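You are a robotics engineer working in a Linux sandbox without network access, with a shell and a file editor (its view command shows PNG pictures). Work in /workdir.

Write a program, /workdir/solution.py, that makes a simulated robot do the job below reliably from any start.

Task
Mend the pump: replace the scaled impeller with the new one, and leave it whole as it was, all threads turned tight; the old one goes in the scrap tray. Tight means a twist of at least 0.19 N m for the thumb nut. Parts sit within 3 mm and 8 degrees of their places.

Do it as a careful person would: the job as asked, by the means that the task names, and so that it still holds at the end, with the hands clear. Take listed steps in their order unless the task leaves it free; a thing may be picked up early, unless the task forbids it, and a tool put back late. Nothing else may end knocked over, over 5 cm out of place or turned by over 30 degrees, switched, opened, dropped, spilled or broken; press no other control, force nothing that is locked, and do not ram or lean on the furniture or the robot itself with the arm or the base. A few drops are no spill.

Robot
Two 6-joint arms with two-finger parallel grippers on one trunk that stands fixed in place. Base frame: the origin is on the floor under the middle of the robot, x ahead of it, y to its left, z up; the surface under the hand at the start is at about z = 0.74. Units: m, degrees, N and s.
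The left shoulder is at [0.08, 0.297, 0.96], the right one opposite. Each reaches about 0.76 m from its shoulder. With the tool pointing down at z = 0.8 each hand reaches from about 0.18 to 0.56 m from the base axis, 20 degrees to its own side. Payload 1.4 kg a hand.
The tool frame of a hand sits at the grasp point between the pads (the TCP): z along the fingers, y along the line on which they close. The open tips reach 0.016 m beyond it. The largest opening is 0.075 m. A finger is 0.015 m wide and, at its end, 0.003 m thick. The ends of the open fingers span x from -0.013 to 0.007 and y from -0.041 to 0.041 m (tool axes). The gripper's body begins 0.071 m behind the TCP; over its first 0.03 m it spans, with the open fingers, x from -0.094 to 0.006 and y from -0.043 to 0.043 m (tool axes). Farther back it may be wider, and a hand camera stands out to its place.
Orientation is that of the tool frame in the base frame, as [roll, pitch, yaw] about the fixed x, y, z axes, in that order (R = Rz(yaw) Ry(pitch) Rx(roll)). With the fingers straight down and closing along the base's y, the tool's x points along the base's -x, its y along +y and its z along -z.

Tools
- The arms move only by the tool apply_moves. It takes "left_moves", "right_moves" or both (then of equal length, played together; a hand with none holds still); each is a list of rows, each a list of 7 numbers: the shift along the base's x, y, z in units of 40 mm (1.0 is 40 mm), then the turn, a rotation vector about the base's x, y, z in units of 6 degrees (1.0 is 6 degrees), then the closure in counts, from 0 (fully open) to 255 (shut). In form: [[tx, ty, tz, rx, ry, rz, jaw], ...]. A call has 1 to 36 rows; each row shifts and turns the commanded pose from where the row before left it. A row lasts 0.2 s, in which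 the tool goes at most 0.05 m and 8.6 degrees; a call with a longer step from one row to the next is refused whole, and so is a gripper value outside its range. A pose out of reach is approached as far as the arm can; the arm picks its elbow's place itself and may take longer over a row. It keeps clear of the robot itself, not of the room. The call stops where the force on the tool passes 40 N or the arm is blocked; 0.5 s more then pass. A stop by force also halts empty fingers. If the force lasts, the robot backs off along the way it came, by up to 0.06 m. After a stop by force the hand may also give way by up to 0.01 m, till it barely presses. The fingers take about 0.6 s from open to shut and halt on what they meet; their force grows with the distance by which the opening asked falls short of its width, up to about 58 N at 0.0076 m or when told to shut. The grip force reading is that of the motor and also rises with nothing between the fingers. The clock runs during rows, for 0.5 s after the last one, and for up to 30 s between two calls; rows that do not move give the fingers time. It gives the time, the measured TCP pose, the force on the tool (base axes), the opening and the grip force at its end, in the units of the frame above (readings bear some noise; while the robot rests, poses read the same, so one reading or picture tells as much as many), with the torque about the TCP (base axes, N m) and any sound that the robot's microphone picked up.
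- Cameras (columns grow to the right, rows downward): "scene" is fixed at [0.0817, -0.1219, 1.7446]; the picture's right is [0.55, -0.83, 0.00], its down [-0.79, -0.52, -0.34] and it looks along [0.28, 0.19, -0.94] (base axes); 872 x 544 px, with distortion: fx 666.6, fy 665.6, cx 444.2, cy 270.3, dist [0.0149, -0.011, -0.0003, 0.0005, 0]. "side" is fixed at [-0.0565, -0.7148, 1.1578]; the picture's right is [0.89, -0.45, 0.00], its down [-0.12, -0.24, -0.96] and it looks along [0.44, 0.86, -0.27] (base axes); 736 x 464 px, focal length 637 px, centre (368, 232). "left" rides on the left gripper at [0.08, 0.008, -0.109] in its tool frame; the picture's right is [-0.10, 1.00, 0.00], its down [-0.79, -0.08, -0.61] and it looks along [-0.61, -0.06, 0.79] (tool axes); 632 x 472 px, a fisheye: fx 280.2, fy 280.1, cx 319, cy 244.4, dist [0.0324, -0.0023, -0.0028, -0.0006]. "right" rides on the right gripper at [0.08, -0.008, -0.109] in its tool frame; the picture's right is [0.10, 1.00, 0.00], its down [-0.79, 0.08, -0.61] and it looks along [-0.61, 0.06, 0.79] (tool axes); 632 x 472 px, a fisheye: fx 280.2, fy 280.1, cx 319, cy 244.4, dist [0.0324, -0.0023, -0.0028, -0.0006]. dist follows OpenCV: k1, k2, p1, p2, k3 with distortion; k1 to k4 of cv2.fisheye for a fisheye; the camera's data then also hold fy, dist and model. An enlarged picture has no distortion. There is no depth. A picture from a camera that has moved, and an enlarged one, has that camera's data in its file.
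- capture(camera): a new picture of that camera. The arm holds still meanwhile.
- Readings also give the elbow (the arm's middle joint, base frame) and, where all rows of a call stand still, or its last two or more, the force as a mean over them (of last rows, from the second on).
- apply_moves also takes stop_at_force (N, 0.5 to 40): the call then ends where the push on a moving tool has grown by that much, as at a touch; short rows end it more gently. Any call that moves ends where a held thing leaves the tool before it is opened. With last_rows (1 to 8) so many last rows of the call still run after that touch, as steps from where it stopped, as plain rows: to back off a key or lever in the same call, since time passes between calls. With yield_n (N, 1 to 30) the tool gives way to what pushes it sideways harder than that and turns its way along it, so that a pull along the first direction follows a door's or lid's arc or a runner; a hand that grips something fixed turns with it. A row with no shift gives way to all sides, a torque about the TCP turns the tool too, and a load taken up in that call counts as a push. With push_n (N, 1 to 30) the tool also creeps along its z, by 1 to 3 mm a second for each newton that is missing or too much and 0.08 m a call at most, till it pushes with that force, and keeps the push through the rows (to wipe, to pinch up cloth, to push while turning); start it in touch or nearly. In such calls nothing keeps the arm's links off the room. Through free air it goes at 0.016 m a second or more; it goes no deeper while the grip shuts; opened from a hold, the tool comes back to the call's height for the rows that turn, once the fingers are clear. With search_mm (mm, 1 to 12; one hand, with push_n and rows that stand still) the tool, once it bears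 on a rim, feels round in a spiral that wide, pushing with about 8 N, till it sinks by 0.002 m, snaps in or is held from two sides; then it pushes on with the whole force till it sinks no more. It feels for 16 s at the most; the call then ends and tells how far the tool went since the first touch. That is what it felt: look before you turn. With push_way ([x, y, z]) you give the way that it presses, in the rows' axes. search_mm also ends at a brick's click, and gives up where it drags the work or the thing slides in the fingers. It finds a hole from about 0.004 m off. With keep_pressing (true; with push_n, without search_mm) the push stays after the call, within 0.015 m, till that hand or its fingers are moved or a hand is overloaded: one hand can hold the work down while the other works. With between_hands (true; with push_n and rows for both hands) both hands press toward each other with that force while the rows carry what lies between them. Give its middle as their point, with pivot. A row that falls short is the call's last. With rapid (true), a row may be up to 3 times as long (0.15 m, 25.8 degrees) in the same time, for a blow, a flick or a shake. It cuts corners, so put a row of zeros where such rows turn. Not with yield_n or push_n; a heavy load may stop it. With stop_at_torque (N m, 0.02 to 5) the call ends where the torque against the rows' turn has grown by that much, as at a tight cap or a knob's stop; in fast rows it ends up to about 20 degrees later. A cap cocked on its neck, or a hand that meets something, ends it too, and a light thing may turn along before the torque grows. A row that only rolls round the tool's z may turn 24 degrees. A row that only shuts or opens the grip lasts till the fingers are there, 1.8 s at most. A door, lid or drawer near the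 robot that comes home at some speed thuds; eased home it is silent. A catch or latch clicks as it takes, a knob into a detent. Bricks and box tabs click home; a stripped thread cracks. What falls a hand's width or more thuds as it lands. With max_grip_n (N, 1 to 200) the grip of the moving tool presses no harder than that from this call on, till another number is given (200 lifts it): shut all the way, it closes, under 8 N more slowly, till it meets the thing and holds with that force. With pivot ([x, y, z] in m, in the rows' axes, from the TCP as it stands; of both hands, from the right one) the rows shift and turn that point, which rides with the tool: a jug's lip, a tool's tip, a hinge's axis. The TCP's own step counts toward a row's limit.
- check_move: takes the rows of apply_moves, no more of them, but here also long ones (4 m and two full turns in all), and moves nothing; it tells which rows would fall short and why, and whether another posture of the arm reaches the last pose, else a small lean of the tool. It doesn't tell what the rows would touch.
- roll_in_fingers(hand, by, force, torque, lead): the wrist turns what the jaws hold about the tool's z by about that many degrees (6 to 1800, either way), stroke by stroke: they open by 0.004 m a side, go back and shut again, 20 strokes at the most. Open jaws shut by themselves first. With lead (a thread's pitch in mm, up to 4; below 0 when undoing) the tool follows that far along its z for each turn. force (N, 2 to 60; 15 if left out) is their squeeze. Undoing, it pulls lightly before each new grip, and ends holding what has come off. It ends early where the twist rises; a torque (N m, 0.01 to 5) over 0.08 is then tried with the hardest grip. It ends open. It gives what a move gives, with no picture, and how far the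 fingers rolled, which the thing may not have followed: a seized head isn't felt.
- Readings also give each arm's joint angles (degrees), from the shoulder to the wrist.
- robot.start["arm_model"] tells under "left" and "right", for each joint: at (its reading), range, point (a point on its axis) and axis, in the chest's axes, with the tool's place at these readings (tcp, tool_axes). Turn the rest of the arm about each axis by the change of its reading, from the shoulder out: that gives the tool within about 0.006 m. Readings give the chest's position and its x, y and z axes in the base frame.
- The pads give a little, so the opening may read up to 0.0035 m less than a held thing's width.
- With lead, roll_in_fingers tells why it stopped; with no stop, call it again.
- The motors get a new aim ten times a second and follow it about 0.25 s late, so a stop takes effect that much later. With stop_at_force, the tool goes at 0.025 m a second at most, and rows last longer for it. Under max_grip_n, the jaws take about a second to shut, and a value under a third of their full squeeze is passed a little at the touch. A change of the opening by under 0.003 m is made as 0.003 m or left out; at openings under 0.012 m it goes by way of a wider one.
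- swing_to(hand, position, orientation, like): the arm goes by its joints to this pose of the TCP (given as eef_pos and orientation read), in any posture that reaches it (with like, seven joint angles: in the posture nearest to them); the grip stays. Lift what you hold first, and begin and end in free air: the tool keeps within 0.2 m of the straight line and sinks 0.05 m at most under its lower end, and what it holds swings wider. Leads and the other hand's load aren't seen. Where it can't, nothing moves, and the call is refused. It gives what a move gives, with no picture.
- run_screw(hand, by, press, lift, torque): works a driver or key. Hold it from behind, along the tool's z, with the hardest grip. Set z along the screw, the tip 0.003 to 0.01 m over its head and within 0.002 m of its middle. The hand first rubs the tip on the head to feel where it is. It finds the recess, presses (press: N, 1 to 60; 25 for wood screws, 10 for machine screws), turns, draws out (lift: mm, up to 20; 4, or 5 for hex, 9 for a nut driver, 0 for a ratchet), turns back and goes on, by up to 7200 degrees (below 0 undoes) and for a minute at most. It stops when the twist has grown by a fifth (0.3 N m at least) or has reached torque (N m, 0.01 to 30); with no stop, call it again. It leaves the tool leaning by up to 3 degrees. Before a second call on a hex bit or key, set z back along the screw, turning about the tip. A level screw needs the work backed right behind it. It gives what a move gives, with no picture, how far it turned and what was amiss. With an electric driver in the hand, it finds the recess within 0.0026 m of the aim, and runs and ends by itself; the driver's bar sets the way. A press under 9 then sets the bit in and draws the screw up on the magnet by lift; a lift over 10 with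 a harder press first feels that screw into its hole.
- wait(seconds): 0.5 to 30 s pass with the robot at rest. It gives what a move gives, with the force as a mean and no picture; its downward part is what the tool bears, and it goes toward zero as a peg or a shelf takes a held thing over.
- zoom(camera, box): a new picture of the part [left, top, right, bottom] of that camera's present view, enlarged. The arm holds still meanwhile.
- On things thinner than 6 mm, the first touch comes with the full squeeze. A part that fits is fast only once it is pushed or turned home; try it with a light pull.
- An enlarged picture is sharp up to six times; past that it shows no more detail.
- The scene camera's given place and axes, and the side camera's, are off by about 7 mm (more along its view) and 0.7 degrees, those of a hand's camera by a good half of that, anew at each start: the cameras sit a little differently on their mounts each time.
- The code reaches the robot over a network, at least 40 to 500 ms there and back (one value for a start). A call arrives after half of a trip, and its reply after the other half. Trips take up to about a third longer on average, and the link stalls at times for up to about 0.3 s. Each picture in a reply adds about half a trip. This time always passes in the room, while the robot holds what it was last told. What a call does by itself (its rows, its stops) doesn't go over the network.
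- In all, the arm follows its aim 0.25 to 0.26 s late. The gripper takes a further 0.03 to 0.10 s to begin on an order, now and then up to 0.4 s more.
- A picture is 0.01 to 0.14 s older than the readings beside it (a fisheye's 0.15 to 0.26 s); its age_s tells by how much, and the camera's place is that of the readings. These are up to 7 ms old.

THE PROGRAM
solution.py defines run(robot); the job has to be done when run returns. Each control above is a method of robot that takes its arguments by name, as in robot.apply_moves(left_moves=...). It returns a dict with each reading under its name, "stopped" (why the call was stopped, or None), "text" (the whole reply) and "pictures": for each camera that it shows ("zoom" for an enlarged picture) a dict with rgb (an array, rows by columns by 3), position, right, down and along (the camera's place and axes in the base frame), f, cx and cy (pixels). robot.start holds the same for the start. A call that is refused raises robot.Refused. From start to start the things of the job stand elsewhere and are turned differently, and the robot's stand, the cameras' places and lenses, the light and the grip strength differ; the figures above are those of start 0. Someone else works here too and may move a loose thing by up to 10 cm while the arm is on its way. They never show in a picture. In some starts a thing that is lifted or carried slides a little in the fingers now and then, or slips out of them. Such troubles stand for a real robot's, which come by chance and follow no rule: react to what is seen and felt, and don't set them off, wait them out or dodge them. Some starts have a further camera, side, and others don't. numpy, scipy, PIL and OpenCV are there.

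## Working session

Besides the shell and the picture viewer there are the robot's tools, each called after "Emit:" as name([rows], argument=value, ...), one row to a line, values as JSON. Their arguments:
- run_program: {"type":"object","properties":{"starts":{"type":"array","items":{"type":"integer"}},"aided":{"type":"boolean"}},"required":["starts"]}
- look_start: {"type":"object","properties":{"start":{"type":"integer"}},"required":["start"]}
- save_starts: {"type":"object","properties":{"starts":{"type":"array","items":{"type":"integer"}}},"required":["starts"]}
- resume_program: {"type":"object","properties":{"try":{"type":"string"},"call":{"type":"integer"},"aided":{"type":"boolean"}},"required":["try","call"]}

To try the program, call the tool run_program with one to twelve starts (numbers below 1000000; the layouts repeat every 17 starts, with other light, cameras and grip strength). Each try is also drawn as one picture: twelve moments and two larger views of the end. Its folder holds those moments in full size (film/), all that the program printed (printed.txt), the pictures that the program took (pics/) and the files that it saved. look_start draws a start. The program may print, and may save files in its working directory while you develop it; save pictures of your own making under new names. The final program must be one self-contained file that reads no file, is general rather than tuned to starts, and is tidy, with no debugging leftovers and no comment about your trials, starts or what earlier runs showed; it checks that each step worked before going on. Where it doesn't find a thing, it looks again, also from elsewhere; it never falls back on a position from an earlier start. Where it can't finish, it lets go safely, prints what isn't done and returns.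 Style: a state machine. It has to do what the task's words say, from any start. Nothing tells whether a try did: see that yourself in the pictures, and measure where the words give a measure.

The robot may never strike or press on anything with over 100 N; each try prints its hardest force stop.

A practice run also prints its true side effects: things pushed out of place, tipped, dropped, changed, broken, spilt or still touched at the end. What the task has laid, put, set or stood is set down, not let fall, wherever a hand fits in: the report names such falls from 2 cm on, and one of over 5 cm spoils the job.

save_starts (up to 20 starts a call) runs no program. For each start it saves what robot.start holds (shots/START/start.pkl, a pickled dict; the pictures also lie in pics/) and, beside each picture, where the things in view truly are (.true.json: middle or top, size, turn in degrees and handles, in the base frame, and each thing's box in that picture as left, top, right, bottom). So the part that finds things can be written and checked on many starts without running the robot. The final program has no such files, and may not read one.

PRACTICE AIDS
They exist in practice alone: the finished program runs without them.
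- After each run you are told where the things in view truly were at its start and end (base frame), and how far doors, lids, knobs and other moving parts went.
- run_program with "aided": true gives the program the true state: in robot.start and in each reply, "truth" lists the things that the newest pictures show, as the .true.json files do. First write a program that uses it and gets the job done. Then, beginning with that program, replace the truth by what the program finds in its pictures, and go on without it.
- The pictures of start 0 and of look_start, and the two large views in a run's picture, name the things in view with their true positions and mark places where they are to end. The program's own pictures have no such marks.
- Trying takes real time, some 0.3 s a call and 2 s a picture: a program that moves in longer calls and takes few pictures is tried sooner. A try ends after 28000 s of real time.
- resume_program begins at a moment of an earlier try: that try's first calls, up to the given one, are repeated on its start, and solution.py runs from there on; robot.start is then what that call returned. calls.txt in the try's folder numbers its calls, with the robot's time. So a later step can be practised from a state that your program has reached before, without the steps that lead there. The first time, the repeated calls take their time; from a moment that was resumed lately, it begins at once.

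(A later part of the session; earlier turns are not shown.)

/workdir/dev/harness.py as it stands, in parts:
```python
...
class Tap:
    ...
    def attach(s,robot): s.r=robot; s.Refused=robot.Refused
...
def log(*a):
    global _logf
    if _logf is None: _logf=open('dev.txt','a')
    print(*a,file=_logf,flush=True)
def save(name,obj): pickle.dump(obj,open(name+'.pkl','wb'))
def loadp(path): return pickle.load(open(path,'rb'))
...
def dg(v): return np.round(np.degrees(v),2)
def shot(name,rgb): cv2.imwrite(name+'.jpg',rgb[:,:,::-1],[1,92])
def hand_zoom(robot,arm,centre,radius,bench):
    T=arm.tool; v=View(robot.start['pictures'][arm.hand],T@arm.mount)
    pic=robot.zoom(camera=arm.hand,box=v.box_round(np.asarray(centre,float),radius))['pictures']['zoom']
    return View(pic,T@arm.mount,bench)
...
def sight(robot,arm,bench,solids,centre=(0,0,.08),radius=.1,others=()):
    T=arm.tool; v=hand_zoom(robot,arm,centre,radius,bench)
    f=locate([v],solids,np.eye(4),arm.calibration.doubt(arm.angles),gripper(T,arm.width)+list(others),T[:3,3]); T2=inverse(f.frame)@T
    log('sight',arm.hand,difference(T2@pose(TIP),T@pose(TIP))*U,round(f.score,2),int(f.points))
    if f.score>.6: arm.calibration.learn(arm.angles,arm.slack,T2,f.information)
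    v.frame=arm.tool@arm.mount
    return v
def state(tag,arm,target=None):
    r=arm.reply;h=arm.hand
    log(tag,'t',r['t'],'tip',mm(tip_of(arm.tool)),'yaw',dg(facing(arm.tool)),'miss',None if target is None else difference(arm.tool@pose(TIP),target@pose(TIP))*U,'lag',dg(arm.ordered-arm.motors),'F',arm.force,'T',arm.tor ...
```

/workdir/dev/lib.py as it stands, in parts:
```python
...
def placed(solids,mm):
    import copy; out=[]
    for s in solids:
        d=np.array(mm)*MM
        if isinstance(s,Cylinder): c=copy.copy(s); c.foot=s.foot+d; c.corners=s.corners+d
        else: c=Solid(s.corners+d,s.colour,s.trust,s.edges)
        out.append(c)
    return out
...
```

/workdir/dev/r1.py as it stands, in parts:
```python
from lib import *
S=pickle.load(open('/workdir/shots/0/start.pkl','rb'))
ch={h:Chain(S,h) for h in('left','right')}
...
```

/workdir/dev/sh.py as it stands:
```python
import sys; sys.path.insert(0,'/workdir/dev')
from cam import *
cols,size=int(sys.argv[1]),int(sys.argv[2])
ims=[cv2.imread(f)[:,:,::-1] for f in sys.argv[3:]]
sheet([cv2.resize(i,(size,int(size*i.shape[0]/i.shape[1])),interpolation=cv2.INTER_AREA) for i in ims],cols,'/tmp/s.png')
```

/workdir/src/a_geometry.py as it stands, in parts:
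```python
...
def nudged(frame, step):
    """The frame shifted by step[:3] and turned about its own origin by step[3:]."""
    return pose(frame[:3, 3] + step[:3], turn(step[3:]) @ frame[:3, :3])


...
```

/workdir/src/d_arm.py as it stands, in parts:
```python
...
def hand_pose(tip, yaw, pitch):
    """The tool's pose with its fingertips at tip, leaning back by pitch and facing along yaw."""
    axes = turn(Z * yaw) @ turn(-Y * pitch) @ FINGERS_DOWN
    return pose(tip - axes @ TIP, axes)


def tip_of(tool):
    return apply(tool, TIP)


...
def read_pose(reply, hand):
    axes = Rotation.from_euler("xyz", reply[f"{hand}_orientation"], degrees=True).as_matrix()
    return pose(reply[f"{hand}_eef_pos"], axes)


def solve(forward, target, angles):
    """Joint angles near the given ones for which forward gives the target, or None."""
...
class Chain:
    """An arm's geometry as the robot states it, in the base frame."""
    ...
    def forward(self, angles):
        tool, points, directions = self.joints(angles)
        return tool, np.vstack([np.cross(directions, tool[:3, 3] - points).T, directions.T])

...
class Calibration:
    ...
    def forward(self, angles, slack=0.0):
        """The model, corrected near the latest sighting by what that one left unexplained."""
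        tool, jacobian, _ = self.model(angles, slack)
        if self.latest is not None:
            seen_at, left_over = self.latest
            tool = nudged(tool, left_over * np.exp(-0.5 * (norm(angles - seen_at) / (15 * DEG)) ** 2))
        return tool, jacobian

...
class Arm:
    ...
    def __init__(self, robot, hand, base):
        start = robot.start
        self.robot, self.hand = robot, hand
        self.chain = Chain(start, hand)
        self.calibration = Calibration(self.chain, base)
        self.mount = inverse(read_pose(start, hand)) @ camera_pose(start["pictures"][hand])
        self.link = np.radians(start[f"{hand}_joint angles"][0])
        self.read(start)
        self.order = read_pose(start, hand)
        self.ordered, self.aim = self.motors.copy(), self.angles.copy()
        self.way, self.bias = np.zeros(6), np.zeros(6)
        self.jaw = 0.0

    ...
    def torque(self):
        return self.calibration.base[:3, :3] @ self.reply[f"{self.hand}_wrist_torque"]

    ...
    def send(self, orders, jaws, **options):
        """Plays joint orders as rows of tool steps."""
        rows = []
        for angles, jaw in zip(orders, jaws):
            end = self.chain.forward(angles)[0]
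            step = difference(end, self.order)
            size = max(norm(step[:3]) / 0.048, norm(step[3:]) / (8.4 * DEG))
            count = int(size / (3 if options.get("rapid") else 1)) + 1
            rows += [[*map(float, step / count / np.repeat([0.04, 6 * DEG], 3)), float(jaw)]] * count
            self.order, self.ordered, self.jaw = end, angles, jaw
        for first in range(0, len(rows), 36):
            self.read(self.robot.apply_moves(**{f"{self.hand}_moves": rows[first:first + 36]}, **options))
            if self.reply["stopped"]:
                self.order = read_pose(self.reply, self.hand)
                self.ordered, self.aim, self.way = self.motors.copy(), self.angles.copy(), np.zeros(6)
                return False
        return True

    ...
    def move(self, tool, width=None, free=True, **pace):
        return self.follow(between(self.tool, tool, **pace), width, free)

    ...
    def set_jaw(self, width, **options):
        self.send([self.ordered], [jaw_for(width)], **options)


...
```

```bash
cd /workdir; cat runs/011_start0/dev.txt | cut -c1-230; ls runs/011_start0
```

```text
up t 244.8 tip [ -2.5  54.2 142.7] yaw 49.26 miss None lag [-0.13 -0.91 -1.38  1.05  0.25  0.11] F [ 0.3  0.5 -4.1] T [-0.06 -0.04 -0.02] w 24.7 g 57.6 
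over t 251.6 tip [-128.3  119.7   19.9] yaw -17.71 miss None lag [-0.63  0.28  0.27  0.03 -0.55 -0.65] F [-0.3 -1.2  2.2] T [0.03 0.05 0.04] w 24.7 g 57.9 
z12 t 252.5 tip [-129.6  120.2   11.2] yaw -17.84 miss None lag [-0.58  0.07  0.33 -0.02 -0.55 -0.52] F [-0.9  0.1  3.7] T [0.08 0.05 0.03] w 24.7 g 58.1 
z8 t 253.4 tip [-129.6  120.1    7.3] yaw -17.92 miss None lag [-0.54 -0.19  0.51 -0.38 -0.52 -0.46] F [-3.  -1.2  2.9] T [0.06 0.03 0.07] w 24.7 g 58.3 
z5 t 254.3 tip [-129.   119.9    4.7] yaw -17.83 miss None lag [-0.6  -0.08  0.47 -0.25 -0.54 -0.53] F [-0.2 -0.4  2. ] T [0.03 0.03 0.06] w 24.7 g 58.3 
z2 t 255.2 tip [-128.8  119.8    2.8] yaw -17.88 miss None lag [-0.52  0.17  0.53 -0.5  -0.53 -0.5 ] F [-1.4 -0.8  4.1] T [0.03 0.1  0.06] w 24.7 g 57.8 
z-1 t 256.1 tip [-128.8  119.8    2.4] yaw -17.94 miss None lag [-0.51  0.78  0.63 -1.21 -0.52 -0.44] F [-1.6 -1.1  7.5] T [0.06 0.17 0.04] w 24.7 g 57.9 
sight left [ 0.86  2.9   0.2   0.3  -0.17  0.3 ] 0.85 573
sight left [-1.19 -0.36 -0.75 -0.14 -0.04 -0.2 ] 0.83 495
shut t 273.1 tip [  0.4 -55.4 122.7] yaw -118.32 miss [ 0.36 -1.39  1.72 -0.21  0.24 -0.39] lag [-0.47 -0.01  0.26  0.04 -0.3  -0.4 ] F [-5.85  2.57 -0.4 ] T [ 0.16 -0.04  0.05] w 24.7 g 58.2 
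turn t 276.1 tip [ -0.6 -53.4 124.2] yaw 52.34 miss [-0.63  0.59  2.69  0.21  0.22  0.26] lag [ 0.08 -1.21 -1.12  1.04  0.34 -0.08] F [-8.3  8.5 -8.8] T [-0.27 -0.35 -0.09] w 24.7 g 58.3 
shut t 279.6 tip [  0.2 -54.4 123.9] yaw -118.13 miss [ 0.22 -0.39  2.39 -0.4  -0.04 -0.2 ] lag [-0.38  0.65 -0.75  0.76 -0.31 -0.5 ] F [-8.71  4.39 -0.38] T [-0.04 -0.2   0.05] w 24.5 g 58.1 
turn t 282.5 tip [ -1.2 -54.3 125.1] yaw 52.54 miss [-1.22 -0.28  3.14  0.16  0.7   0.46] lag [ 0.11 -1.73 -0.11  0.13  0.66 -0.28] F [-8.9  7.8 -6. ] T [-0.32 -0.27 -0.04] w 24.2 g 58.0 
shut t 286.0 tip [  0.4 -54.6 124.6] yaw -118.1 miss [ 0.42 -0.59  2.68 -0.27  0.31 -0.18] lag [-0.34  0.1   0.27 -0.08 -0.21 -0.49] F [-7.94  4.23 -0.5 ] T [-0.07 -0.27  0.05] w 24.5 g 58.1 
turn t 288.9 tip [ -0.9 -53.4 126.1] yaw 52.29 miss [-0.93  0.63  3.72  0.09 -0.1   0.21] lag [-0.02 -0.67 -1.83  1.54  0.25 -0.08] F [-9.7  9.8 -6.6] T [-0.19 -0.13 -0.05] w 24.5 g 57.9 
shut t 292.4 tip [  0.2 -54.8 124.5] yaw -118.18 miss [ 0.18 -0.84  2.06 -0.28  0.12 -0.26] lag [-0.43  0.31 -0.23  0.37 -0.31 -0.5 ] F [-8.    4.42 -0.78] T [-0.04 -0.3   0.05] w 24.7 g 57.5 
turn t 295.6 tip [  0.1 -54.1 126.6] yaw 52.25 miss [ 0.06 -0.08  3.69  0.17  0.    0.17] lag [-0.02 -1.2  -0.91  1.03  0.25 -0.04] F [ 6.7 -4.3  0.4] T [-0.37 -0.21 -0.06] w 24.7 g 58.1 
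shut t 299.1 tip [  0.1 -55.4 124.9] yaw -118.15 miss [ 0.14 -1.41  2.05 -0.34  0.1  -0.23] lag [-0.55  0.3  -0.22  0.44 -0.27 -0.57] F [-6.81  3.19 -0.42] T [0.2  0.07 0.09] w 24.2 g 58.1 
turn t 302.0 tip [ -0.2 -52.4 126.1] yaw 52.05 miss [-0.23  1.61  2.78  0.49 -0.4  -0.03] lag [-0.07 -0.64 -2.11  1.85 -0.25  0.12] F [-11.   10.   -7.3] T [-0.1  -0.05 -0.03] w 24.2 g 57.6 
shut t 305.3 tip [  0.4 -54.9 125.6] yaw -118.23 miss [ 0.38 -0.89  2.24 -0.45  0.07 -0.31] lag [-0.38  0.43 -0.4   0.54 -0.2  -0.39] F [-8.53  4.33 -0.25] T [ 0.02 -0.13  0.03] w 24.5 g 58.1 
turn t 308.2 tip [ -1.  -53.1 126.9] yaw 52.13 miss [-0.95  0.94  3.1   0.19  0.15  0.06] lag [ 0.06 -0.94 -1.5   1.27  0.31  0.13] F [-12.    8.7  -5.1] T [-0.25 -0.09 -0.05] w 24.5 g 58.4 
shut t 311.7 tip [  0.  -54.9 125.2] yaw -118.03 miss [ 0.02 -0.95  1.35 -0.49  0.06 -0.11] lag [-0.39  0.55 -0.82  0.92 -0.18 -0.62] F [-4.93  1.72 -0.21] T [ 0.07 -0.1   0.08] w 24.7 g 58.1 
turn t 314.7 tip [ -1.  -52.9 126.7] yaw 52.23 miss [-0.98  1.13  2.39  0.19  0.03  0.16] lag [ 0.02 -0.79 -1.94  1.62  0.24  0.02] F [-9.7  9.4 -6.8] T [-0.14 -0.02 -0.07] w 24.7 g 57.6 
shut t 318.2 tip [ -0.  -55.5 127.9] yaw -117.95 miss [-0.02 -1.46  3.64 -0.36  0.16 -0.02] lag [-0.47  0.33  0.1   0.12 -0.23 -0.78] F [-7.61  3.49 -0.74] T [ 0.16 -0.02  0.09] w 24.2 g 58.2 
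turn t 321.1 tip [ -0.7 -53.1 128.9] yaw 52.03 miss [-0.66  0.93  4.12  0.02 -0.17 -0.05] lag [ 0.1  -0.5  -2.04  1.75  0.27  0.25] F [-8.9  8.2 -6.5] T [0.   0.05 0.01] w 24.2 g 57.6 
shut t 324.6 tip [  0.4 -54.8 128.3] yaw -117.92 miss [ 0.41 -0.81  3.55 -0.47 -0.1  -0.  ] lag [-0.4   0.69 -0.56  0.68 -0.28 -0.73] F [-8.34  4.94 -0.76] T [ 0.02 -0.06  0.04] w 24.5 g 58.3 
turn t 327.5 tip [ -1.3 -53.5 130. ] yaw 52.3 miss [-1.29  0.5   4.8   0.18 -0.49  0.22] lag [-0.18 -0.25 -2.34  1.84 -0.06 -0.25] F [-2.3  3.9 -5.4] T [-0.17 -0.08 -0.08] w 24.5 g 57.8 
shut t 331.1 tip [ -0.1 -55.2 127.4] yaw -118.13 miss [-0.07 -1.21  2.13 -0.39  0.   -0.2 ] lag [-0.55  0.53 -0.6   0.71 -0.29 -0.6 ] F [-8.14  4.08 -0.72] T [-0.02 -0.28  0.07] w 24.7 g 58.2 
turn t 334.0 tip [  0.  -52.5 129.1] yaw 52.28 miss [ 0.03  1.54  3.42  0.41 -0.67  0.21] lag [-0.1  -0.37 -2.44  2.11 -0.35 -0.15] F [-2.4  3.1 -5.2] T [ 0.13  0.28 -0.09] w 24.7 g 57.9 
shut t 337.5 tip [ -0.  -55.6 127.9] yaw -118.02 miss [-0.03 -1.62  2.2  -0.45  0.11 -0.1 ] lag [-0.49  0.39 -0.34  0.57 -0.18 -0.71] F [-6.72  3.24 -0.71] T [-0.02 -0.22  0.05] w 24.5 g 58.2 
turn t 340.4 tip [ -0.4 -52.7 129. ] yaw 52.65 miss [-0.4   1.3   2.84  0.48 -0.27  0.57] lag [-0.08 -0.85 -1.73  1.41 -0.18 -0.51] F [-8.1  8.6 -6.5] T [-0.22 -0.05 -0.11] w 24.5 g 58.3 
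shut t 343.7 tip [  0.2 -55.4 127.9] yaw -117.85 miss [ 0.15 -1.38  1.75 -0.46 -0.1   0.07] lag [-0.6   0.64 -0.87  1.07 -0.3  -0.88] F [-7.58  3.96 -0.41] T [-0.03 -0.16  0.01] w 24.5 g 57.7 
turn t 346.6 tip [  0.2 -51.3 129.3] yaw 52.33 miss [ 0.15  2.72  2.71  0.58 -0.45  0.26] lag [ 0.03 -0.57 -2.25  1.86 -0.36 -0.07] F [-9.   7.8 -7.8] T [-0.05 -0.16  0.01] w 24.2 g 58.0 
shut t 350.1 tip [  0.3 -55.2 129. ] yaw -117.91 miss [ 0.25 -1.24  2.41 -0.45 -0.17  0.01] lag [-0.58  0.71 -0.85  1.02 -0.34 -0.82] F [-8.7   4.71 -0.61] T [ 0.07 -0.13  0.03] w 24.7 g 58.0 
turn t 353.1 tip [ -1.1 -52.8 138.7] yaw 52.51 miss [-1.15  1.16 11.57  0.14 -0.62  0.44] lag [-0.12  0.04 -1.29  0.6  -0.1  -0.41] F [-8.6  7.  -4.3] T [-0.02 -0.09 -0.06] w 24.7 g 58.2 
over t 359.5 tip [-129.5   70.2   20.2] yaw -26.64 miss None lag [-0.87  0.53 -0.26  0.48 -0.79 -1.  ] F [-0.2  0.   2.5] T [0.07 0.08 0.02] w 24.7 g 58.0 
z12 t 360.4 tip [-131.    70.9   11.4] yaw -26.75 miss None lag [-0.77  0.52 -0.49  0.56 -0.72 -0.9 ] F [-1.4 -0.2  3.2] T [0.07 0.09 0.09] w 24.7 g 58.1 
z8 t 361.3 tip [-131.5   71.3    7.7] yaw -26.67 miss None lag [-0.81  0.65 -0.54  0.51 -0.78 -0.97] F [ 0.1 -0.5  2.2] T [0.07 0.05 0.04] w 24.7 g 58.0 
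z5 t 362.2 tip [-131.3   71.1    5.9] yaw -26.76 miss None lag [-0.75  0.86 -0.43  0.2  -0.73 -0.89] F [-1.7 -0.5  4.3] T [0.06 0.03 0.  ] w 24.7 g 58.1 
z2 t 363.1 tip [-131.3   71.1    5.5] yaw -26.75 miss None lag [-0.77  1.38 -0.28 -0.47 -0.73 -0.9 ] F [-2.8  0.2  7.3] T [0.02 0.07 0.07] w 24.7 g 58.0 
z-1 t 364.0 tip [-131.2   70.9    5. ] yaw -26.73 miss None lag [-0.8   1.89 -0.13 -1.12 -0.72 -0.92] F [-3.3  1.1 11.3] T [0.12 0.18 0.04] w 24.7 g 58.0 
calls 197
calls.pkl
calls.txt
ck1.pkl
dev.txt
film
film.png
n1.jpg
n2.jpg
n3.jpg
p120.jpg
p70.jpg
pics
printed.txt
solution.py
views.pkl
```

```bash
cd /workdir; cat > solution.py <<'EOF'
import sys; sys.path.insert(0,'/workdir/dev')
from harness import *
def run(real):
    robot,A,B,c=loadp('/workdir/runs/011_start0/ck1.pkl'); robot.attach(real)
    views=[]
    try:
        a=A['left']; b=A['right']
        def azi(p,sg=1): return np.arctan2(c[1]+p[1]-.3*sg,.4+p[0])
        def hp(p,pitch=15,yaw=0,sg=1): p=np.array(p)*MM; return hand_pose(p,azi(p,sg)+yaw*DEG,pitch*DEG)
        def snap(name,arm,p,rad):
            v=hand_zoom(robot,arm,np.array(p)*MM,rad*MM,B[arm.hand]); shot(name,v.picture['rgb']); views.append((name,v,arm.tool,arm.width))
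        W=STAND+placed(HOUSING,(0,0,DECK))
        a.move(hp((0,0,165)),44*MM); sight(robot,a,B['left'],W); snap('h0',a,(0,0,115),75); snap('h1',b,(0,0,115),75)
        a.move(hp((0,0,121))); state('at',a); a.set_jaw(0); state('shut',a)
        for z in (123,126,130,135,140,150,160,175):
            a.move(hp((0,0,z)),free=False); state(f'z{z}',a)
        snap('h2',a,(0,0,150),80); snap('h3',b,(0,0,130),80)
        a.move(hp((-185,5,175))); a.move(hp((-185,5,60)))
        for z in (50,45,42,39,36):
            a.move(hp((-185,5,z)),free=z>44); state(f'z{z}',a)
        a.set_jaw(44*MM); a.move(hp((-185,5,100))); snap('h4',a,(-185,5,30),80); a.move(hp((-100,0,170)),75*MM)
        for k,(p,pitch,yaw) in enumerate([((0,0,150),15,0),((10,0,135),15,60),((10,0,135),15,-60),((-60,0,120),45,0),((20,0,145),0,0)]):
            a.move(hp(p,pitch,yaw)); sight(robot,a,B['left'],STAND); snap(f'o{k}',a,(0,0,100),70); snap(f'q{k}',a,(0,0,100),30)
        snap('o5',b,(0,0,100),70)
        log('calls',robot.calls); save('ck1',(robot,A,B,c))
    finally: save('calls',robot.log); save('views',views)
EOF
```

```text
(no output)
```

Emit:
resume_program(try="011_start0", call=197, aided=true)

```text
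start 0: the program ran to its end; ended at 416 s after 48 calls; force stops 0; side effects: none; picture: runs/012_start0/film.png
truly, at the start (base frame, m): new impeller middle [0.281, -0.008, 0.752], turned 148.0 degrees; pump housing middle [0.446, 0.095, 0.851], turned -90.0 degrees; thumb nut middle [0.46, 0.149, 0.864], turned -90.0 degrees; thumb nut middle [0.46, 0.041, 0.864], turned -90.0 degrees; scaled impeller middle [0.46, 0.095, 0.839], turned -90.0 degrees; pump scrap top [0.46, 0.263, 0.744], turned -92.0 degrees; green plug middle [0.371, -0.249, 0.748], turned 0.0 degrees; blue plug middle [0.327, -0.234, 0.748], turned 0.0 degrees; white plug middle [0.283, -0.269, 0.748], turned 0.0 degrees; red plug middle [0.239, -0.224, 0.748], turned 0.0 degrees; yellow plug middle [0.195, -0.254, 0.748], turned 0.0 degrees; scrap tray middle [0.46, 0.263, 0.752], turned -92.0 degrees; bearing ring middle [0.495, 0.4, 0.746], turned 90.0 degrees; wiring chart middle [0.744, -0.45, 0.873], turned -90.0 degrees; strainer basket middle [0.575, 0.392, 0.767], turned -65.0 degrees; leaflet middle [0.672, 0.006, 0.873], turned -92.0 degrees
truly, at the end (base frame, m): new impeller middle [0.281, -0.008, 0.752], turned 148.0 degrees; pump housing middle [0.26, 0.105, 0.771], turned -107.0 degrees; thumb nut middle [0.331, 0.215, 0.748], turned -75.0 degrees; thumb nut middle [0.327, 0.167, 0.748], turned -115.0 degrees; scaled impeller middle [0.46, 0.095, 0.839], turned -90.0 degrees; pump scrap top [0.46, 0.263, 0.744], turned -92.0 degrees; red plug middle [0.239, -0.224, 0.748], turned 0.0 degrees; blue plug middle [0.327, -0.234, 0.748], turned 0.0 degrees; leaflet middle [0.672, 0.006, 0.873], turned -92.0 degrees; green plug middle [0.371,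 -0.249, 0.748], turned 0.0 degrees; white plug middle [0.283, -0.269, 0.748], turned 0.0 degrees; scrap tray middle [0.46, 0.263, 0.752], turned -92.0 degrees; strainer basket middle [0.575, 0.392, 0.767], turned -65.0 degrees; bearing ring middle [0.495, 0.4, 0.746], turned 90.0 degrees; filter cylinder middle [0.665, 0.395, 0.774], turned -90.0 degrees; short spray arm middle [0.56, 0.477, 0.753], turned -1.0 degrees
```

```bash
cd /workdir; cat runs/012_start0/dev.txt | cut -c1-230; ls runs/012_start0
```

```text
sight left [ 1.67  2.16  0.14  0.11 -0.12  0.4 ] 0.9 524
at t 373.0 tip [  0.7  -1.2 122.8] yaw -26.91 miss None lag [-0.16  1.12 -0.28  0.05 -0.74 -0.21] F [0.3 1.3 3.1] T [ 0.07  0.08 -0.08] w 43.7 g 0.1 
shut t 374.1 tip [  0.4  -0.8 122.6] yaw -26.96 miss None lag [-0.1   1.15 -0.36  0.04 -0.74 -0.13] F [ 2.03 -0.2   2.68] T [ 0.1   0.19 -0.02] w 28.8 g 57.9 
z123 t 375.0 tip [  0.3  -0.5 123.6] yaw -26.92 miss None lag [-0.04 -0.31 -0.99  0.56 -0.73 -0.15] F [-4.   2.6 -3.2] T [-0.01 -0.11 -0.04] w 28.8 g 57.9 
z126 t 375.9 tip [  0.3  -0.5 125.8] yaw -26.86 miss None lag [-0.06 -0.4  -1.03  0.64 -0.76 -0.2 ] F [-1.6  1.6 -2.4] T [ 0.01 -0.08  0.  ] w 28.8 g 58.3 
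z130 t 376.8 tip [  0.3  -0.5 128.6] yaw -26.85 miss None lag [-0.07 -0.58 -1.03  0.7  -0.76 -0.21] F [-0.4  0.8 -3.8] T [ 0.02 -0.09 -0.03] w 28.8 g 58.4 
z135 t 377.7 tip [  0.4  -0.5 131.9] yaw -26.84 miss None lag [-0.08 -0.78 -1.08  0.85 -0.76 -0.21] F [-0.4  0.3 -3.1] T [ 0.   -0.13 -0.01] w 28.8 g 58.3 
z140 t 378.7 tip [  0.9  -0.4 137.6] yaw -26.71 miss None lag [-0.09 -0.91 -0.7   0.51 -0.83 -0.31] F [ 8.3 -3.1 -0.9] T [ 0.05  0.05 -0.07] w 28.8 g 57.8 
z150 t 379.6 tip [  0.6  -0.4 144.2] yaw -26.71 miss None lag [-0.06 -0.93 -1.48  1.33 -0.83 -0.32] F [ 1.9 -1.  -3. ] T [ 0.04 -0.12  0.01] w 28.8 g 58.0 
z160 t 380.5 tip [  0.4  -0.2 153.8] yaw -26.71 miss None lag [-0.06 -1.02 -1.41  1.19 -0.83 -0.32] F [ 0.2  1.3 -2.9] T [-0.01 -0.07 -0.03] w 28.8 g 58.3 
z175 t 381.4 tip [  0.2  -0.2 169.1] yaw -26.71 miss None lag [-0.08 -0.8  -1.69  1.33 -0.83 -0.33] F [-1.5  1.1 -4.4] T [ 0.03 -0.1  -0.03] w 28.8 g 58.3 
z50 t 386.9 tip [-186.1    3.3   47.7] yaw -43.39 miss None lag [-0.39 -0.28 -0.02  0.8  -0.59 -1.07] F [ 0.7 -3.8  0. ] T [ 0.06 -0.01  0.07] w 28.8 g 57.1 
z45 t 387.8 tip [-186.8    3.7   44.5] yaw -43.47 miss None lag [-0.48 -0.08 -0.06  0.61 -0.59 -1.07] F [0.4 0.9 1.8] T [0.05 0.02 0.04] w 28.8 g 58.0 
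z42 t 388.7 tip [-186.8    3.9   42.2] yaw -43.43 miss None lag [-0.38  0.    0.02  0.41 -0.59 -1.07] F [-1.4  0.5  2.7] T [0.07 0.02 0.12] w 28.8 g 58.0 
z39 t 389.6 tip [-186.7    3.4   41.5] yaw -43.54 miss None lag [-0.54  0.38  0.25 -0.14 -0.65 -1.05] F [0.4 0.7 5.7] T [0.18 0.3  0.02] w 28.8 g 58.7 
z36 t 390.5 tip [-186.7    3.4   41.3] yaw -43.54 miss None lag [-0.54  0.88  0.5  -0.9  -0.65 -1.05] F [0.6 1.  7.8] T [0.22 0.34 0.04] w 28.8 g 57.6 
sight left [-2.01 -2.84  0.04 -0.11  0.13 -0.48] 0.92 226
sight left [-0.38 -1.37 -0.01 -0.02 -0.06 -0.08] 0.9 229
sight left [-0.41  0.09 -0.1   0.26 -0.12  0.09] 0.95 178
sight left [-0.89  1.33  0.12 -0.21  0.55 -0.12] 0.75 232
sight left [-1.26  2.93  0.13  0.28  0.12 -0.09] 0.24 244
calls 245
calls.pkl
calls.txt
ck1.pkl
dev.txt
film
film.png
h0.jpg
h1.jpg
h2.jpg
h3.jpg
h4.jpg
o0.jpg
o1.jpg
o2.jpg
o3.jpg
o4.jpg
o5.jpg
pics
printed.txt
q0.jpg
q1.jpg
q2.jpg
q3.jpg
q4.jpg
solution.py
views.pkl
```

```bash
cd /workdir; R=runs/012_start0; python3 dev/sh.py 3 500 $R/h0.jpg $R/h3.jpg $R/o0.jpg $R/o5.jpg $R/q0.jpg $R/q3.jpg
```

```text
(no output)
```

View /tmp/s.png

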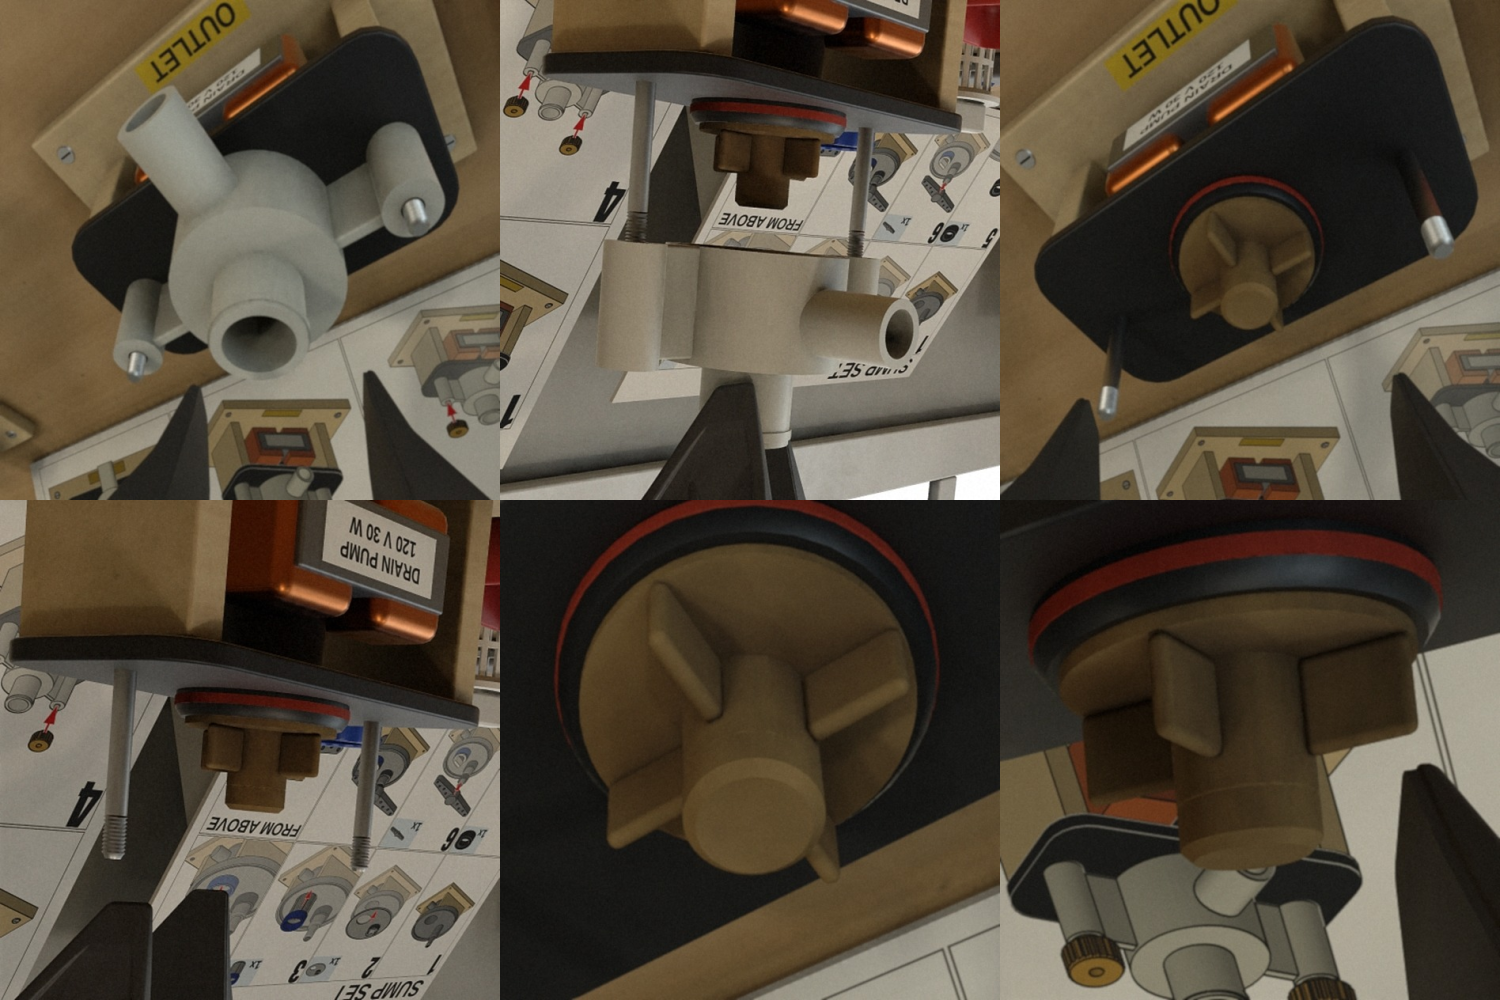

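```bash
cd /workdir; cat > solution.py <<'EOF'
import sys; sys.path.insert(0,'/workdir/dev')
from harness import *
def run(real):
    robot,A,B,c=loadp('/workdir/runs/012_start0/ck1.pkl'); robot.attach(real)
    views=[]
    try:
        a=A['left']; b=A['right']
        def azi(p,sg=1): return np.arctan2(c[1]+p[1]-.3*sg,.4+p[0])
        def hp(p,pitch=15,yaw=0,sg=1): p=np.array(p)*MM; return hand_pose(p,azi(p,sg)+yaw*DEG,pitch*DEG)
        def snap(name,arm,p,rad):
            v=hand_zoom(robot,arm,np.array(p)*MM,rad*MM,B[arm.hand]); shot(name,v.picture['rgb']); views.append((name,v,arm.tool,arm.width))
        a.move(hp((0,0,140)),30*MM); sight(robot,a,B['left'],STAND)
        a.move(hp((0,0,102))); state('at',a); a.set_jaw(0); state('shut',a); snap('i0',b,(0,0,100),35)
        for z in (104,107,110,114,118,124,130,140,160):
            a.move(hp((0,0,z)),free=False); state(f'z{z}',a)
        snap('i1',a,tip_of(a.tool)/MM,35); snap('i2',b,(0,0,100),30)
        a.move(hp((-40,0,190),50,-60)); snap('i3',b,tip_of(a.tool)/MM,35)
        a.move(hp((0,150,170))); a.move(hp((0,168,70))); snap('t0',a,(0,168,10),90); a.move(hp((0,168,30)))
        for z in (24,20,17,14):
            a.move(hp((0,168,z)),free=z>22); state(f'z{z}',a)
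        a.set_jaw(30*MM); a.move(hp((0,168,80))); snap('t1',a,(0,168,10),90); a.move(hp((0,130,170)),75*MM)
        for k,(p,pitch,yaw) in enumerate([((0,0,150),15,0),((10,0,140),15,60),((10,0,140),15,-60),((-60,0,120),45,0),((-50,0,110),60,-30)]):
            a.move(hp(p,pitch,yaw)); sight(robot,a,B['left'],STAND); snap(f'o{k}',a,(0,0,100),70); snap(f'q{k}',a,(0,0,95),30)
        snap('o5',b,(0,0,100),70)
        a.move(hp((-100,0,170)))
        log('calls',robot.calls); save('ck1',(robot,A,B,c))
    finally: save('calls',robot.log); save('views',views)
EOF
```

```text
(no output)
```

Emit:
resume_program(try="012_start0", call=245, aided=true)

```text
start 0: the program ran to its end; ended at 470 s after 52 calls; force stops 0; side effects: none; picture: runs/013_start0/film.png
truly, at the start (base frame, m): new impeller middle [0.281, -0.008, 0.752], turned 148.0 degrees; pump housing middle [0.446, 0.095, 0.851], turned -90.0 degrees; thumb nut middle [0.46, 0.149, 0.864], turned -90.0 degrees; thumb nut middle [0.46, 0.041, 0.864], turned -90.0 degrees; scaled impeller middle [0.46, 0.095, 0.839], turned -90.0 degrees; pump scrap top [0.46, 0.263, 0.744], turned -92.0 degrees; green plug middle [0.371, -0.249, 0.748], turned 0.0 degrees; blue plug middle [0.327, -0.234, 0.748], turned 0.0 degrees; white plug middle [0.283, -0.269, 0.748], turned 0.0 degrees; red plug middle [0.239, -0.224, 0.748], turned 0.0 degrees; yellow plug middle [0.195, -0.254, 0.748], turned 0.0 degrees; scrap tray middle [0.46, 0.263, 0.752], turned -92.0 degrees; bearing ring middle [0.495, 0.4, 0.746], turned 90.0 degrees; wiring chart middle [0.744, -0.45, 0.873], turned -90.0 degrees; strainer basket middle [0.575, 0.392, 0.767], turned -65.0 degrees; leaflet middle [0.672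, 0.006, 0.873], turned -92.0 degrees
truly, at the end (base frame, m): new impeller middle [0.281, -0.008, 0.752], turned 148.0 degrees; pump housing middle [0.26, 0.105, 0.771], turned -107.0 degrees; thumb nut middle [0.331, 0.215, 0.748], turned -75.0 degrees; thumb nut middle [0.327, 0.167, 0.748], turned -115.0 degrees; scaled impeller middle [0.453, 0.265, 0.756], turned -68.0 degrees; pump scrap top [0.46, 0.263, 0.744], turned -92.0 degrees; red plug middle [0.239, -0.224, 0.748], turned 0.0 degrees; blue plug middle [0.327, -0.234, 0.748], turned 0.0 degrees; green plug middle [0.371, -0.249, 0.748], turned 0.0 degrees; white plug middle [0.283, -0.269, 0.748], turned 0.0 degrees; yellow plug middle [0.195, -0.254, 0.748], turned 0.0 degrees; scrap tray middle [0.46, 0.263, 0.752], turned -92.0 degrees; leaflet middle [0.672, 0.006, 0.873], turned -92.0 degrees; bearing ring middle [0.495, 0.4, 0.746], turned 90.0 degrees; strainer basket middle [0.575, 0.392, 0.767], turned -65.0 degrees
```

```bash
cd /workdir; cat runs/013_start0/dev.txt | cut -c1-230; R=runs/013_start0; python3 dev/sh.py 3 500 $R/i0.jpg $R/i2.jpg $R/i3.jpg $R/t1.jpg $R/q0.jpg $R/q3.jpg
```

```text
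sight left [ 1.61 -0.13  1.1  -0.06 -0.14  0.01] 0.15 220
at t 418.8 tip [  3.9  -2.4 107. ] yaw -27.45 miss None lag [-0.21  0.86  0.27  0.01 -0.54 -0.68] F [-0.2  0.1  2.9] T [0.08 0.05 0.06] w 30.0 g 0.0 
shut t 419.9 tip [  3.1  -3.1 104.4] yaw -27.43 miss None lag [-0.21  0.81 -0.27  0.62 -0.26 -0.78] F [ 3.13 -1.16  3.22] T [-0.08  0.16  0.02] w 15.6 g 58.6 
z104 t 421.1 tip [  3.1  -2.9 105.5] yaw -27.4 miss None lag [-0.26 -0.62 -0.5   1.07 -0.32 -0.81] F [-0.2  1.  -2.7] T [-0.11 -0.09 -0.01] w 15.6 g 57.6 
z107 t 422.0 tip [  2.9  -2.9 105.5] yaw -27.4 miss None lag [-0.25 -0.8  -0.92  1.64 -0.31 -0.8 ] F [-0.3  1.8 -4.5] T [-0.1  -0.06  0.02] w 15.6 g 57.8 
z110 t 422.9 tip [  3.   -2.9 105.8] yaw -27.4 miss None lag [-0.25 -0.99 -1.25  2.13 -0.31 -0.8 ] F [-0.4  1.5 -5.2] T [-0.1  -0.07  0.02] w 15.6 g 58.5 
z114 t 423.8 tip [  2.5  -2.7 106. ] yaw -27.43 miss None lag [-0.2  -1.18 -1.82  2.83 -0.26 -0.78] F [-1.4  1.6 -7.8] T [-0.11 -0.15  0.02] w 15.6 g 58.3 
z118 t 424.7 tip [  2.   -2.5 106.1] yaw -27.43 miss None lag [-0.21 -1.39 -2.41  3.51 -0.26 -0.78] F [-4.7  3.5 -9.9] T [-0.17 -0.29  0.04] w 15.6 g 58.3 
z124 t 425.6 tip [  1.5  -2.1 106.9] yaw -27.44 miss None lag [-0.18 -1.64 -3.2   4.43 -0.27 -0.76] F [ -3.3   1.5 -13.5] T [-0.12 -0.33  0.08] w 15.6 g 58.4 
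z130 t 426.5 tip [  1.5  -1.9 107.6] yaw -27.4 miss None lag [-0.24 -2.42 -3.12  4.55 -0.34 -0.79] F [ -7.7   5.4 -16.2] T [-0.2  -0.35  0.04] w 15.6 g 57.8 
z140 t 427.6 tip [  1.8  -1.3 108.6] yaw -27.12 miss None lag [-0.31 -3.06 -4.15  5.93  0.37 -0.01] F [ -2.1   1.1 -16.7] T [-0.24 -0.38 -0.13] w 15.6 g 58.0 
z160 t 428.9 tip [  2.9  -1.7 145.4] yaw -27.12 miss None lag [-0.18 -2.14 -1.72  2.66  0.37  0.01] F [ 1.9  0.  -3.9] T [-0.09 -0.07 -0.03] w 15.6 g 57.8 
z24 t 440.3 tip [ -4.4 169.8  21. ] yaw -5.62 miss None lag [-0.44  0.92 -1.25  0.59 -0.46 -0.6 ] F [-1.6 -0.3  0.2] T [ 0.01  0.03 -0.02] w 15.6 g 57.9 
z20 t 441.2 tip [ -4.2 169.7  20.5] yaw -5.62 miss None lag [-0.45  1.25 -1.01 -0.09 -0.46 -0.61] F [-6.5 -0.2  2.9] T [0.08 0.03 0.  ] w 15.6 g 58.1 
z17 t 442.1 tip [ -4.1 169.6  20.3] yaw -5.69 miss None lag [-0.5   1.63 -0.86 -0.6  -0.45 -0.56] F [-3.7 -0.5  5.6] T [ 0.    0.12 -0.02] w 15.6 g 57.6 
z14 t 443.0 tip [ -4.  169.9  20. ] yaw -5.62 miss None lag [-0.46  2.   -0.7  -1.14 -0.46 -0.59] F [-5.   0.1  6.2] T [-0.02  0.13 -0.03] w 15.6 g 58.2 
sight left [-0.22  2.56  0.39  0.1   0.14  0.26] 0.58 230
sight left [ 0.08  0.03  0.28  0.   -0.07  0.02] 0.89 227
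sight left [-0.36  0.24 -0.17  0.19 -0.09  0.16] 0.95 181
sight left [ 1.05  1.45  0.2  -0.09  0.34  0.  ] 0.76 225
sight left [ 0.88 -0.04  0.35  0.13  0.04  0.11] 0.65 229
calls 297
```

View /tmp/s.png

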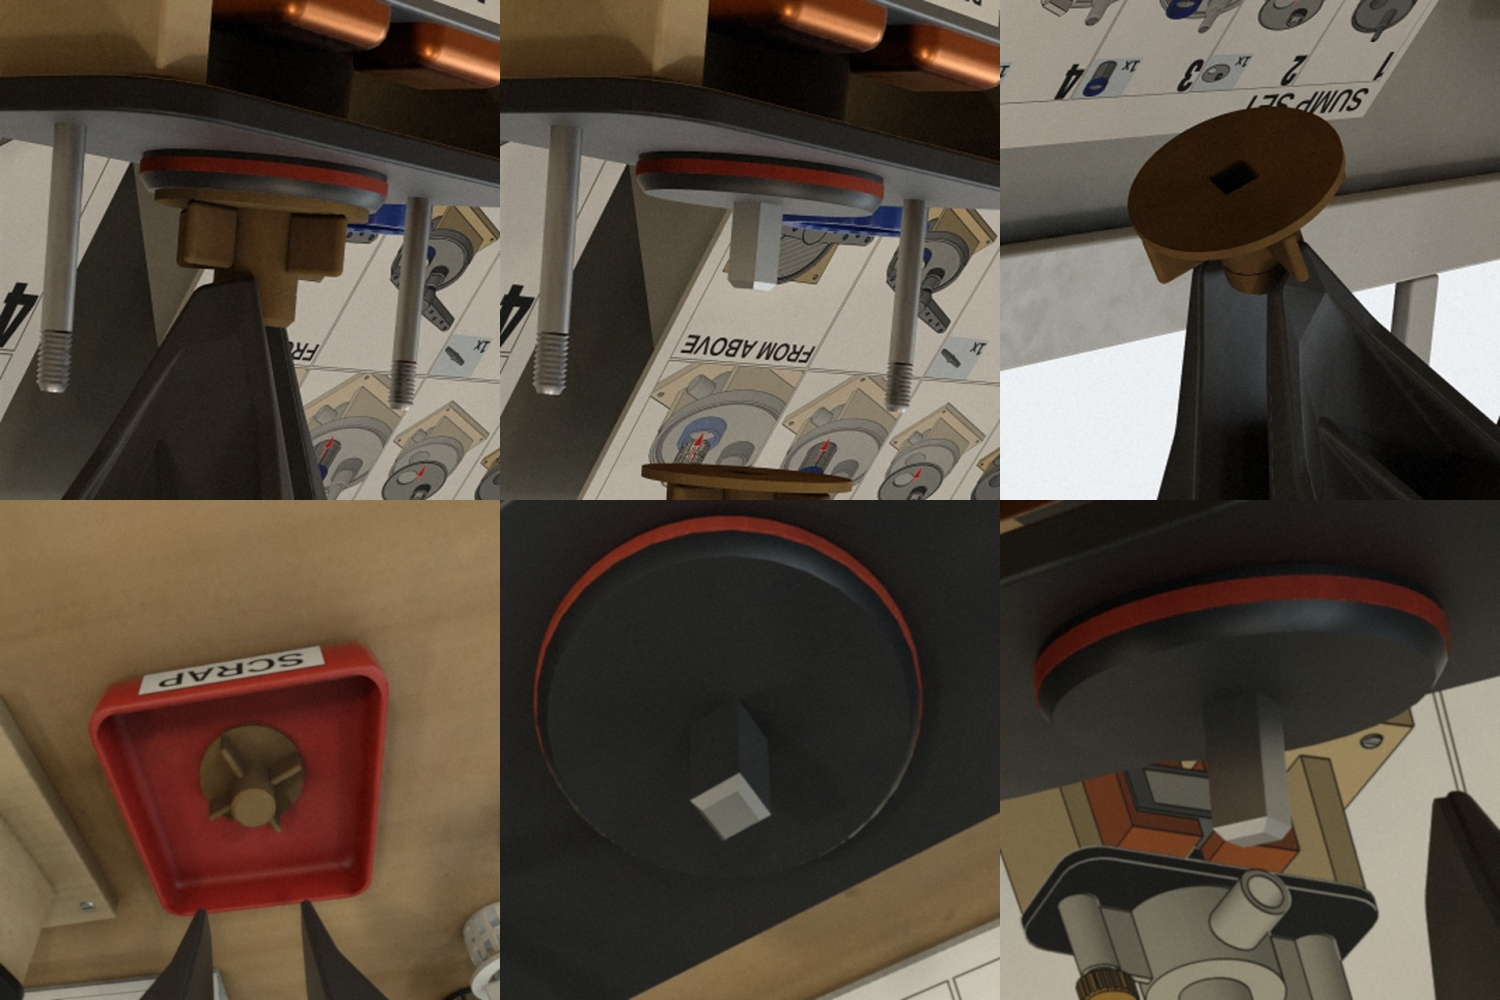

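```bash
cd /workdir
cat > dev/an3.py <<'EOF'
from harness import *
L=sum([loadp(f'/workdir/runs/{r}_start0/calls.pkl') for r in('007','008','009','011','012','013')],[])
S=loadp('/workdir/shots/0/start.pkl'); h='left'; ch=Chain(S,h); cmd=read_pose(S,h)
D=[]
for n,name,kw,r in L:
    if name!='apply_moves' or h+'_moves' not in kw: continue
    for row in kw[h+'_moves']: cmd=nudged(cmd,np.array(row[:6])*np.repeat([.04,6*DEG],3))
    q=solve(ch.forward,read_pose(r,h),np.radians(r[h+'_joint angles'])[JOINTS]); qc=solve(ch.forward,cmd,q)
    J=ch.forward(q)[1]; w=np.r_[r[h+'_force'],r[h+'_wrist_torque']]
    D.append((n,qc-q,J.T@w))
n=np.array([d[0] for d in D]); lag=np.array([d[1] for d in D]); tau=np.array([d[2] for d in D])
for lo,hi in((0,138),(139,197),(198,297),(246,260)):
    m=(n>=lo)&(n<=hi); print(lo,hi)
    for j in range(6):
        A=np.c_[lag[m,j],np.ones(m.sum())]; p=np.linalg.lstsq(A,-tau[m,j],rcond=None)[0]
        print('  j',j+1,'K',round(p[0],1),'off',round(p[1],2),'res',np.std(A@p+tau[m,j]).round(3),'tau sd',tau[m,j].std().round(2))
for k in np.where((n>=246)&(n<=262))[0]: print(n[k],dg(lag[k]),-tau[k])
EOF
cd dev; python3 an3.py; cat t2.py | head -60
```

```text
0 138
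  j 1 K 80.4 off 0.11 res 0.304 tau sd 0.5
  j 2 K 20.0 off -0.48 res 0.836 tau sd 0.87
  j 3 K 98.6 off -0.13 res 1.265 tau sd 1.52
  j 4 K -36.1 off -0.3 res 1.006 tau sd 1.06
  j 5 K -9.5 off 0.01 res 0.126 tau sd 0.14
  j 6 K 23.9 off -0.01 res 0.143 tau sd 0.23
139 197
  j 1 K 53.8 off 0.39 res 0.355 tau sd 0.47
  j 2 K 82.0 off -0.8 res 1.403 tau sd 1.78
  j 3 K 85.5 off -0.48 res 1.704 tau sd 2.09
  j 4 K -37.9 off -0.66 res 1.314 tau sd 1.41
  j 5 K -10.5 off -0.04 res 0.139 tau sd 0.15
  j 6 K 24.1 off 0.22 res 0.285 tau sd 0.33
198 297
  j 1 K 48.6 off 0.38 res 0.335 tau sd 0.4
  j 2 K 58.0 off -0.79 res 1.593 tau sd 2.0
  j 3 K 89.1 off 1.03 res 1.219 tau sd 2.02
  j 4 K -18.3 off 0.02 res 0.982 tau sd 1.07
  j 5 K 2.4 off -0.01 res 0.15 tau sd 0.15
  j 6 K 10.9 off 0.13 res 0.08 tau sd 0.11
246 260
  j 1 K 22.7 off 0.37 res 0.251 tau sd 0.25
  j 2 K 121.5 off -0.17 res 1.832 tau sd 2.99
  j 3 K 108.9 off 1.07 res 1.234 tau sd 2.86
  j 4 K -27.4 off 0.81 res 0.754 tau sd 1.17
  j 5 K 5.9 off -0.03 res 0.094 tau sd 0.1
  j 6 K 7.7 off 0.08 res 0.042 tau sd 0.06
246 [-0.12 -1.35  0.12 -0.54  0.19 -0.3 ] [ 0.34  1.05  3.1   2.43 -0.1   0.12]
248 [-0.21  0.85  0.28 -0.   -0.54 -0.67] [ 0.06  1.17  0.69 -0.   -0.08 -0.03]
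249 [-0.22  0.77 -0.19  0.54 -0.28 -0.77] [-0.04  1.45  1.64  0.73  0.14 -0.07]
251 [-0.25 -0.59 -0.56  1.12 -0.28 -0.81] [ 0.35 -1.11 -0.85 -0.15 -0.07  0.02]
252 [-0.25 -0.84 -0.84  1.56 -0.29 -0.8 ] [ 0.68 -1.98 -1.55 -0.38 -0.17  0.01]
253 [-0.25 -1.01 -1.21  2.1  -0.29 -0.8 ] [ 0.54 -2.27 -1.72 -0.39 -0.12  0.  ]
254 [-0.21 -1.13 -1.92  2.93 -0.27 -0.77] [ 0.36 -3.42 -2.69 -0.66 -0.08 -0.01]
255 [-0.22 -1.32 -2.53  3.63 -0.28 -0.77] [ 0.42 -4.53 -4.32 -1.51 -0.1  -0.03]
256 [-0.18 -1.65 -3.18  4.41 -0.28 -0.74] [-0.04 -5.88 -4.65 -1.13  0.02 -0.1 ]
257 [-0.23 -2.45 -3.07  4.5  -0.32 -0.78] [ 0.53 -7.53 -7.1  -2.53 -0.12 -0.04]
258 [-0.3  -3.09 -4.09  5.87  0.38 -0.02] [-0.15 -7.06 -5.03 -0.81  0.16  0.07]
259 [-0.17 -2.15 -1.7   2.64  0.4   0.01] [ 0.38 -1.51 -0.58  0.34 -0.08  0.05]
262 [-0.93  1.24 -1.95  2.27 -0.96 -1.8 ] [-0.87 -0.35 -0.95 -0.61  0.18 -0.19]
from v1 import *
def ba(views,G,keys,scene,which,sched):
    for scales in sched:
        B=scene(G); Bs=[scene({**G,k:G[k]+1e-4}) for k in keys]
        H=np.eye(len(keys))*.3; b=np.zeros(len(keys)); fr=[]
        for v in views:
            p=v['o']['pic']; w_=v.get('which',which); T,i=gn(p,v['T'],B,w_,scales); v['T0g']=v['T']; v['T']=T
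            T,i=gn(p,v['T'],B,w_,scales[-1:]); T=v['T']; v['i']=i
            P=i['P'];n=i['n'];w=i['w'];u=pr(p,T,P); res=((i['target']-u)*n).sum(1)
            Jg=[]
            for Bk in Bs:
                Pk=samples(Bk,w_,T)[0][i['idx']]; d=((pr(p,T,Pk)-u)*n).sum(1)/1e-4; Jg.append(d if np.abs(d).max()<500 else d*0)
            Jg=np.array(Jg).T
            J=np.array([((pr(p,nudged(T,e*1e-5),P)-u)*n).sum(1)/1e-5 for e in np.eye(6)]).T
            A=np.linalg.solve((J.T*w)@J,(J.T*w)); Jr=Jg-J@(A@Jg); rr=res-J@(A@res)
            H+=(Jr.T*w)@Jr; b+=(Jr.T*w)@rr; v['frac']=(i['W']*(abs(i['res'])<1)).sum()/i['W'].sum(); fr.append(v['frac'])
        dx=np.linalg.solve(H,b); G={**G,**{k:G[k]+1.2*x for k,x in zip(keys,dx)}}
        print(round(np.mean(fr),3),round(np.abs(dx).max(),3),flush=True)
    print({k:round(float(x),2) for k,x in G.items()})
    return G
if __name__=='__main__':
    V=pickle.load(open('fit1.pkl','rb')); V=[v for k,v in enumerate(V) if k%17!=3 and v['s'] in(1,3,8)]
    keys=[k for k in G if k not in('rz','nw')]
    G=ba(V,G,keys,scene,range(4),[[(12,7)]]*3+[[(10,4)]]*4+[[(6,2.5)]]*3+[[(4,1.5)]]*3)
    pickle.dump((V,G),open('fit2.pkl','wb'))
    sheet([draw(v['o']['pic'],v['T'],v['i']['P'],sc=1.5)[:948,:948] for v in (V[1],V[7])],2,'/workdir/pics/a.png')
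```

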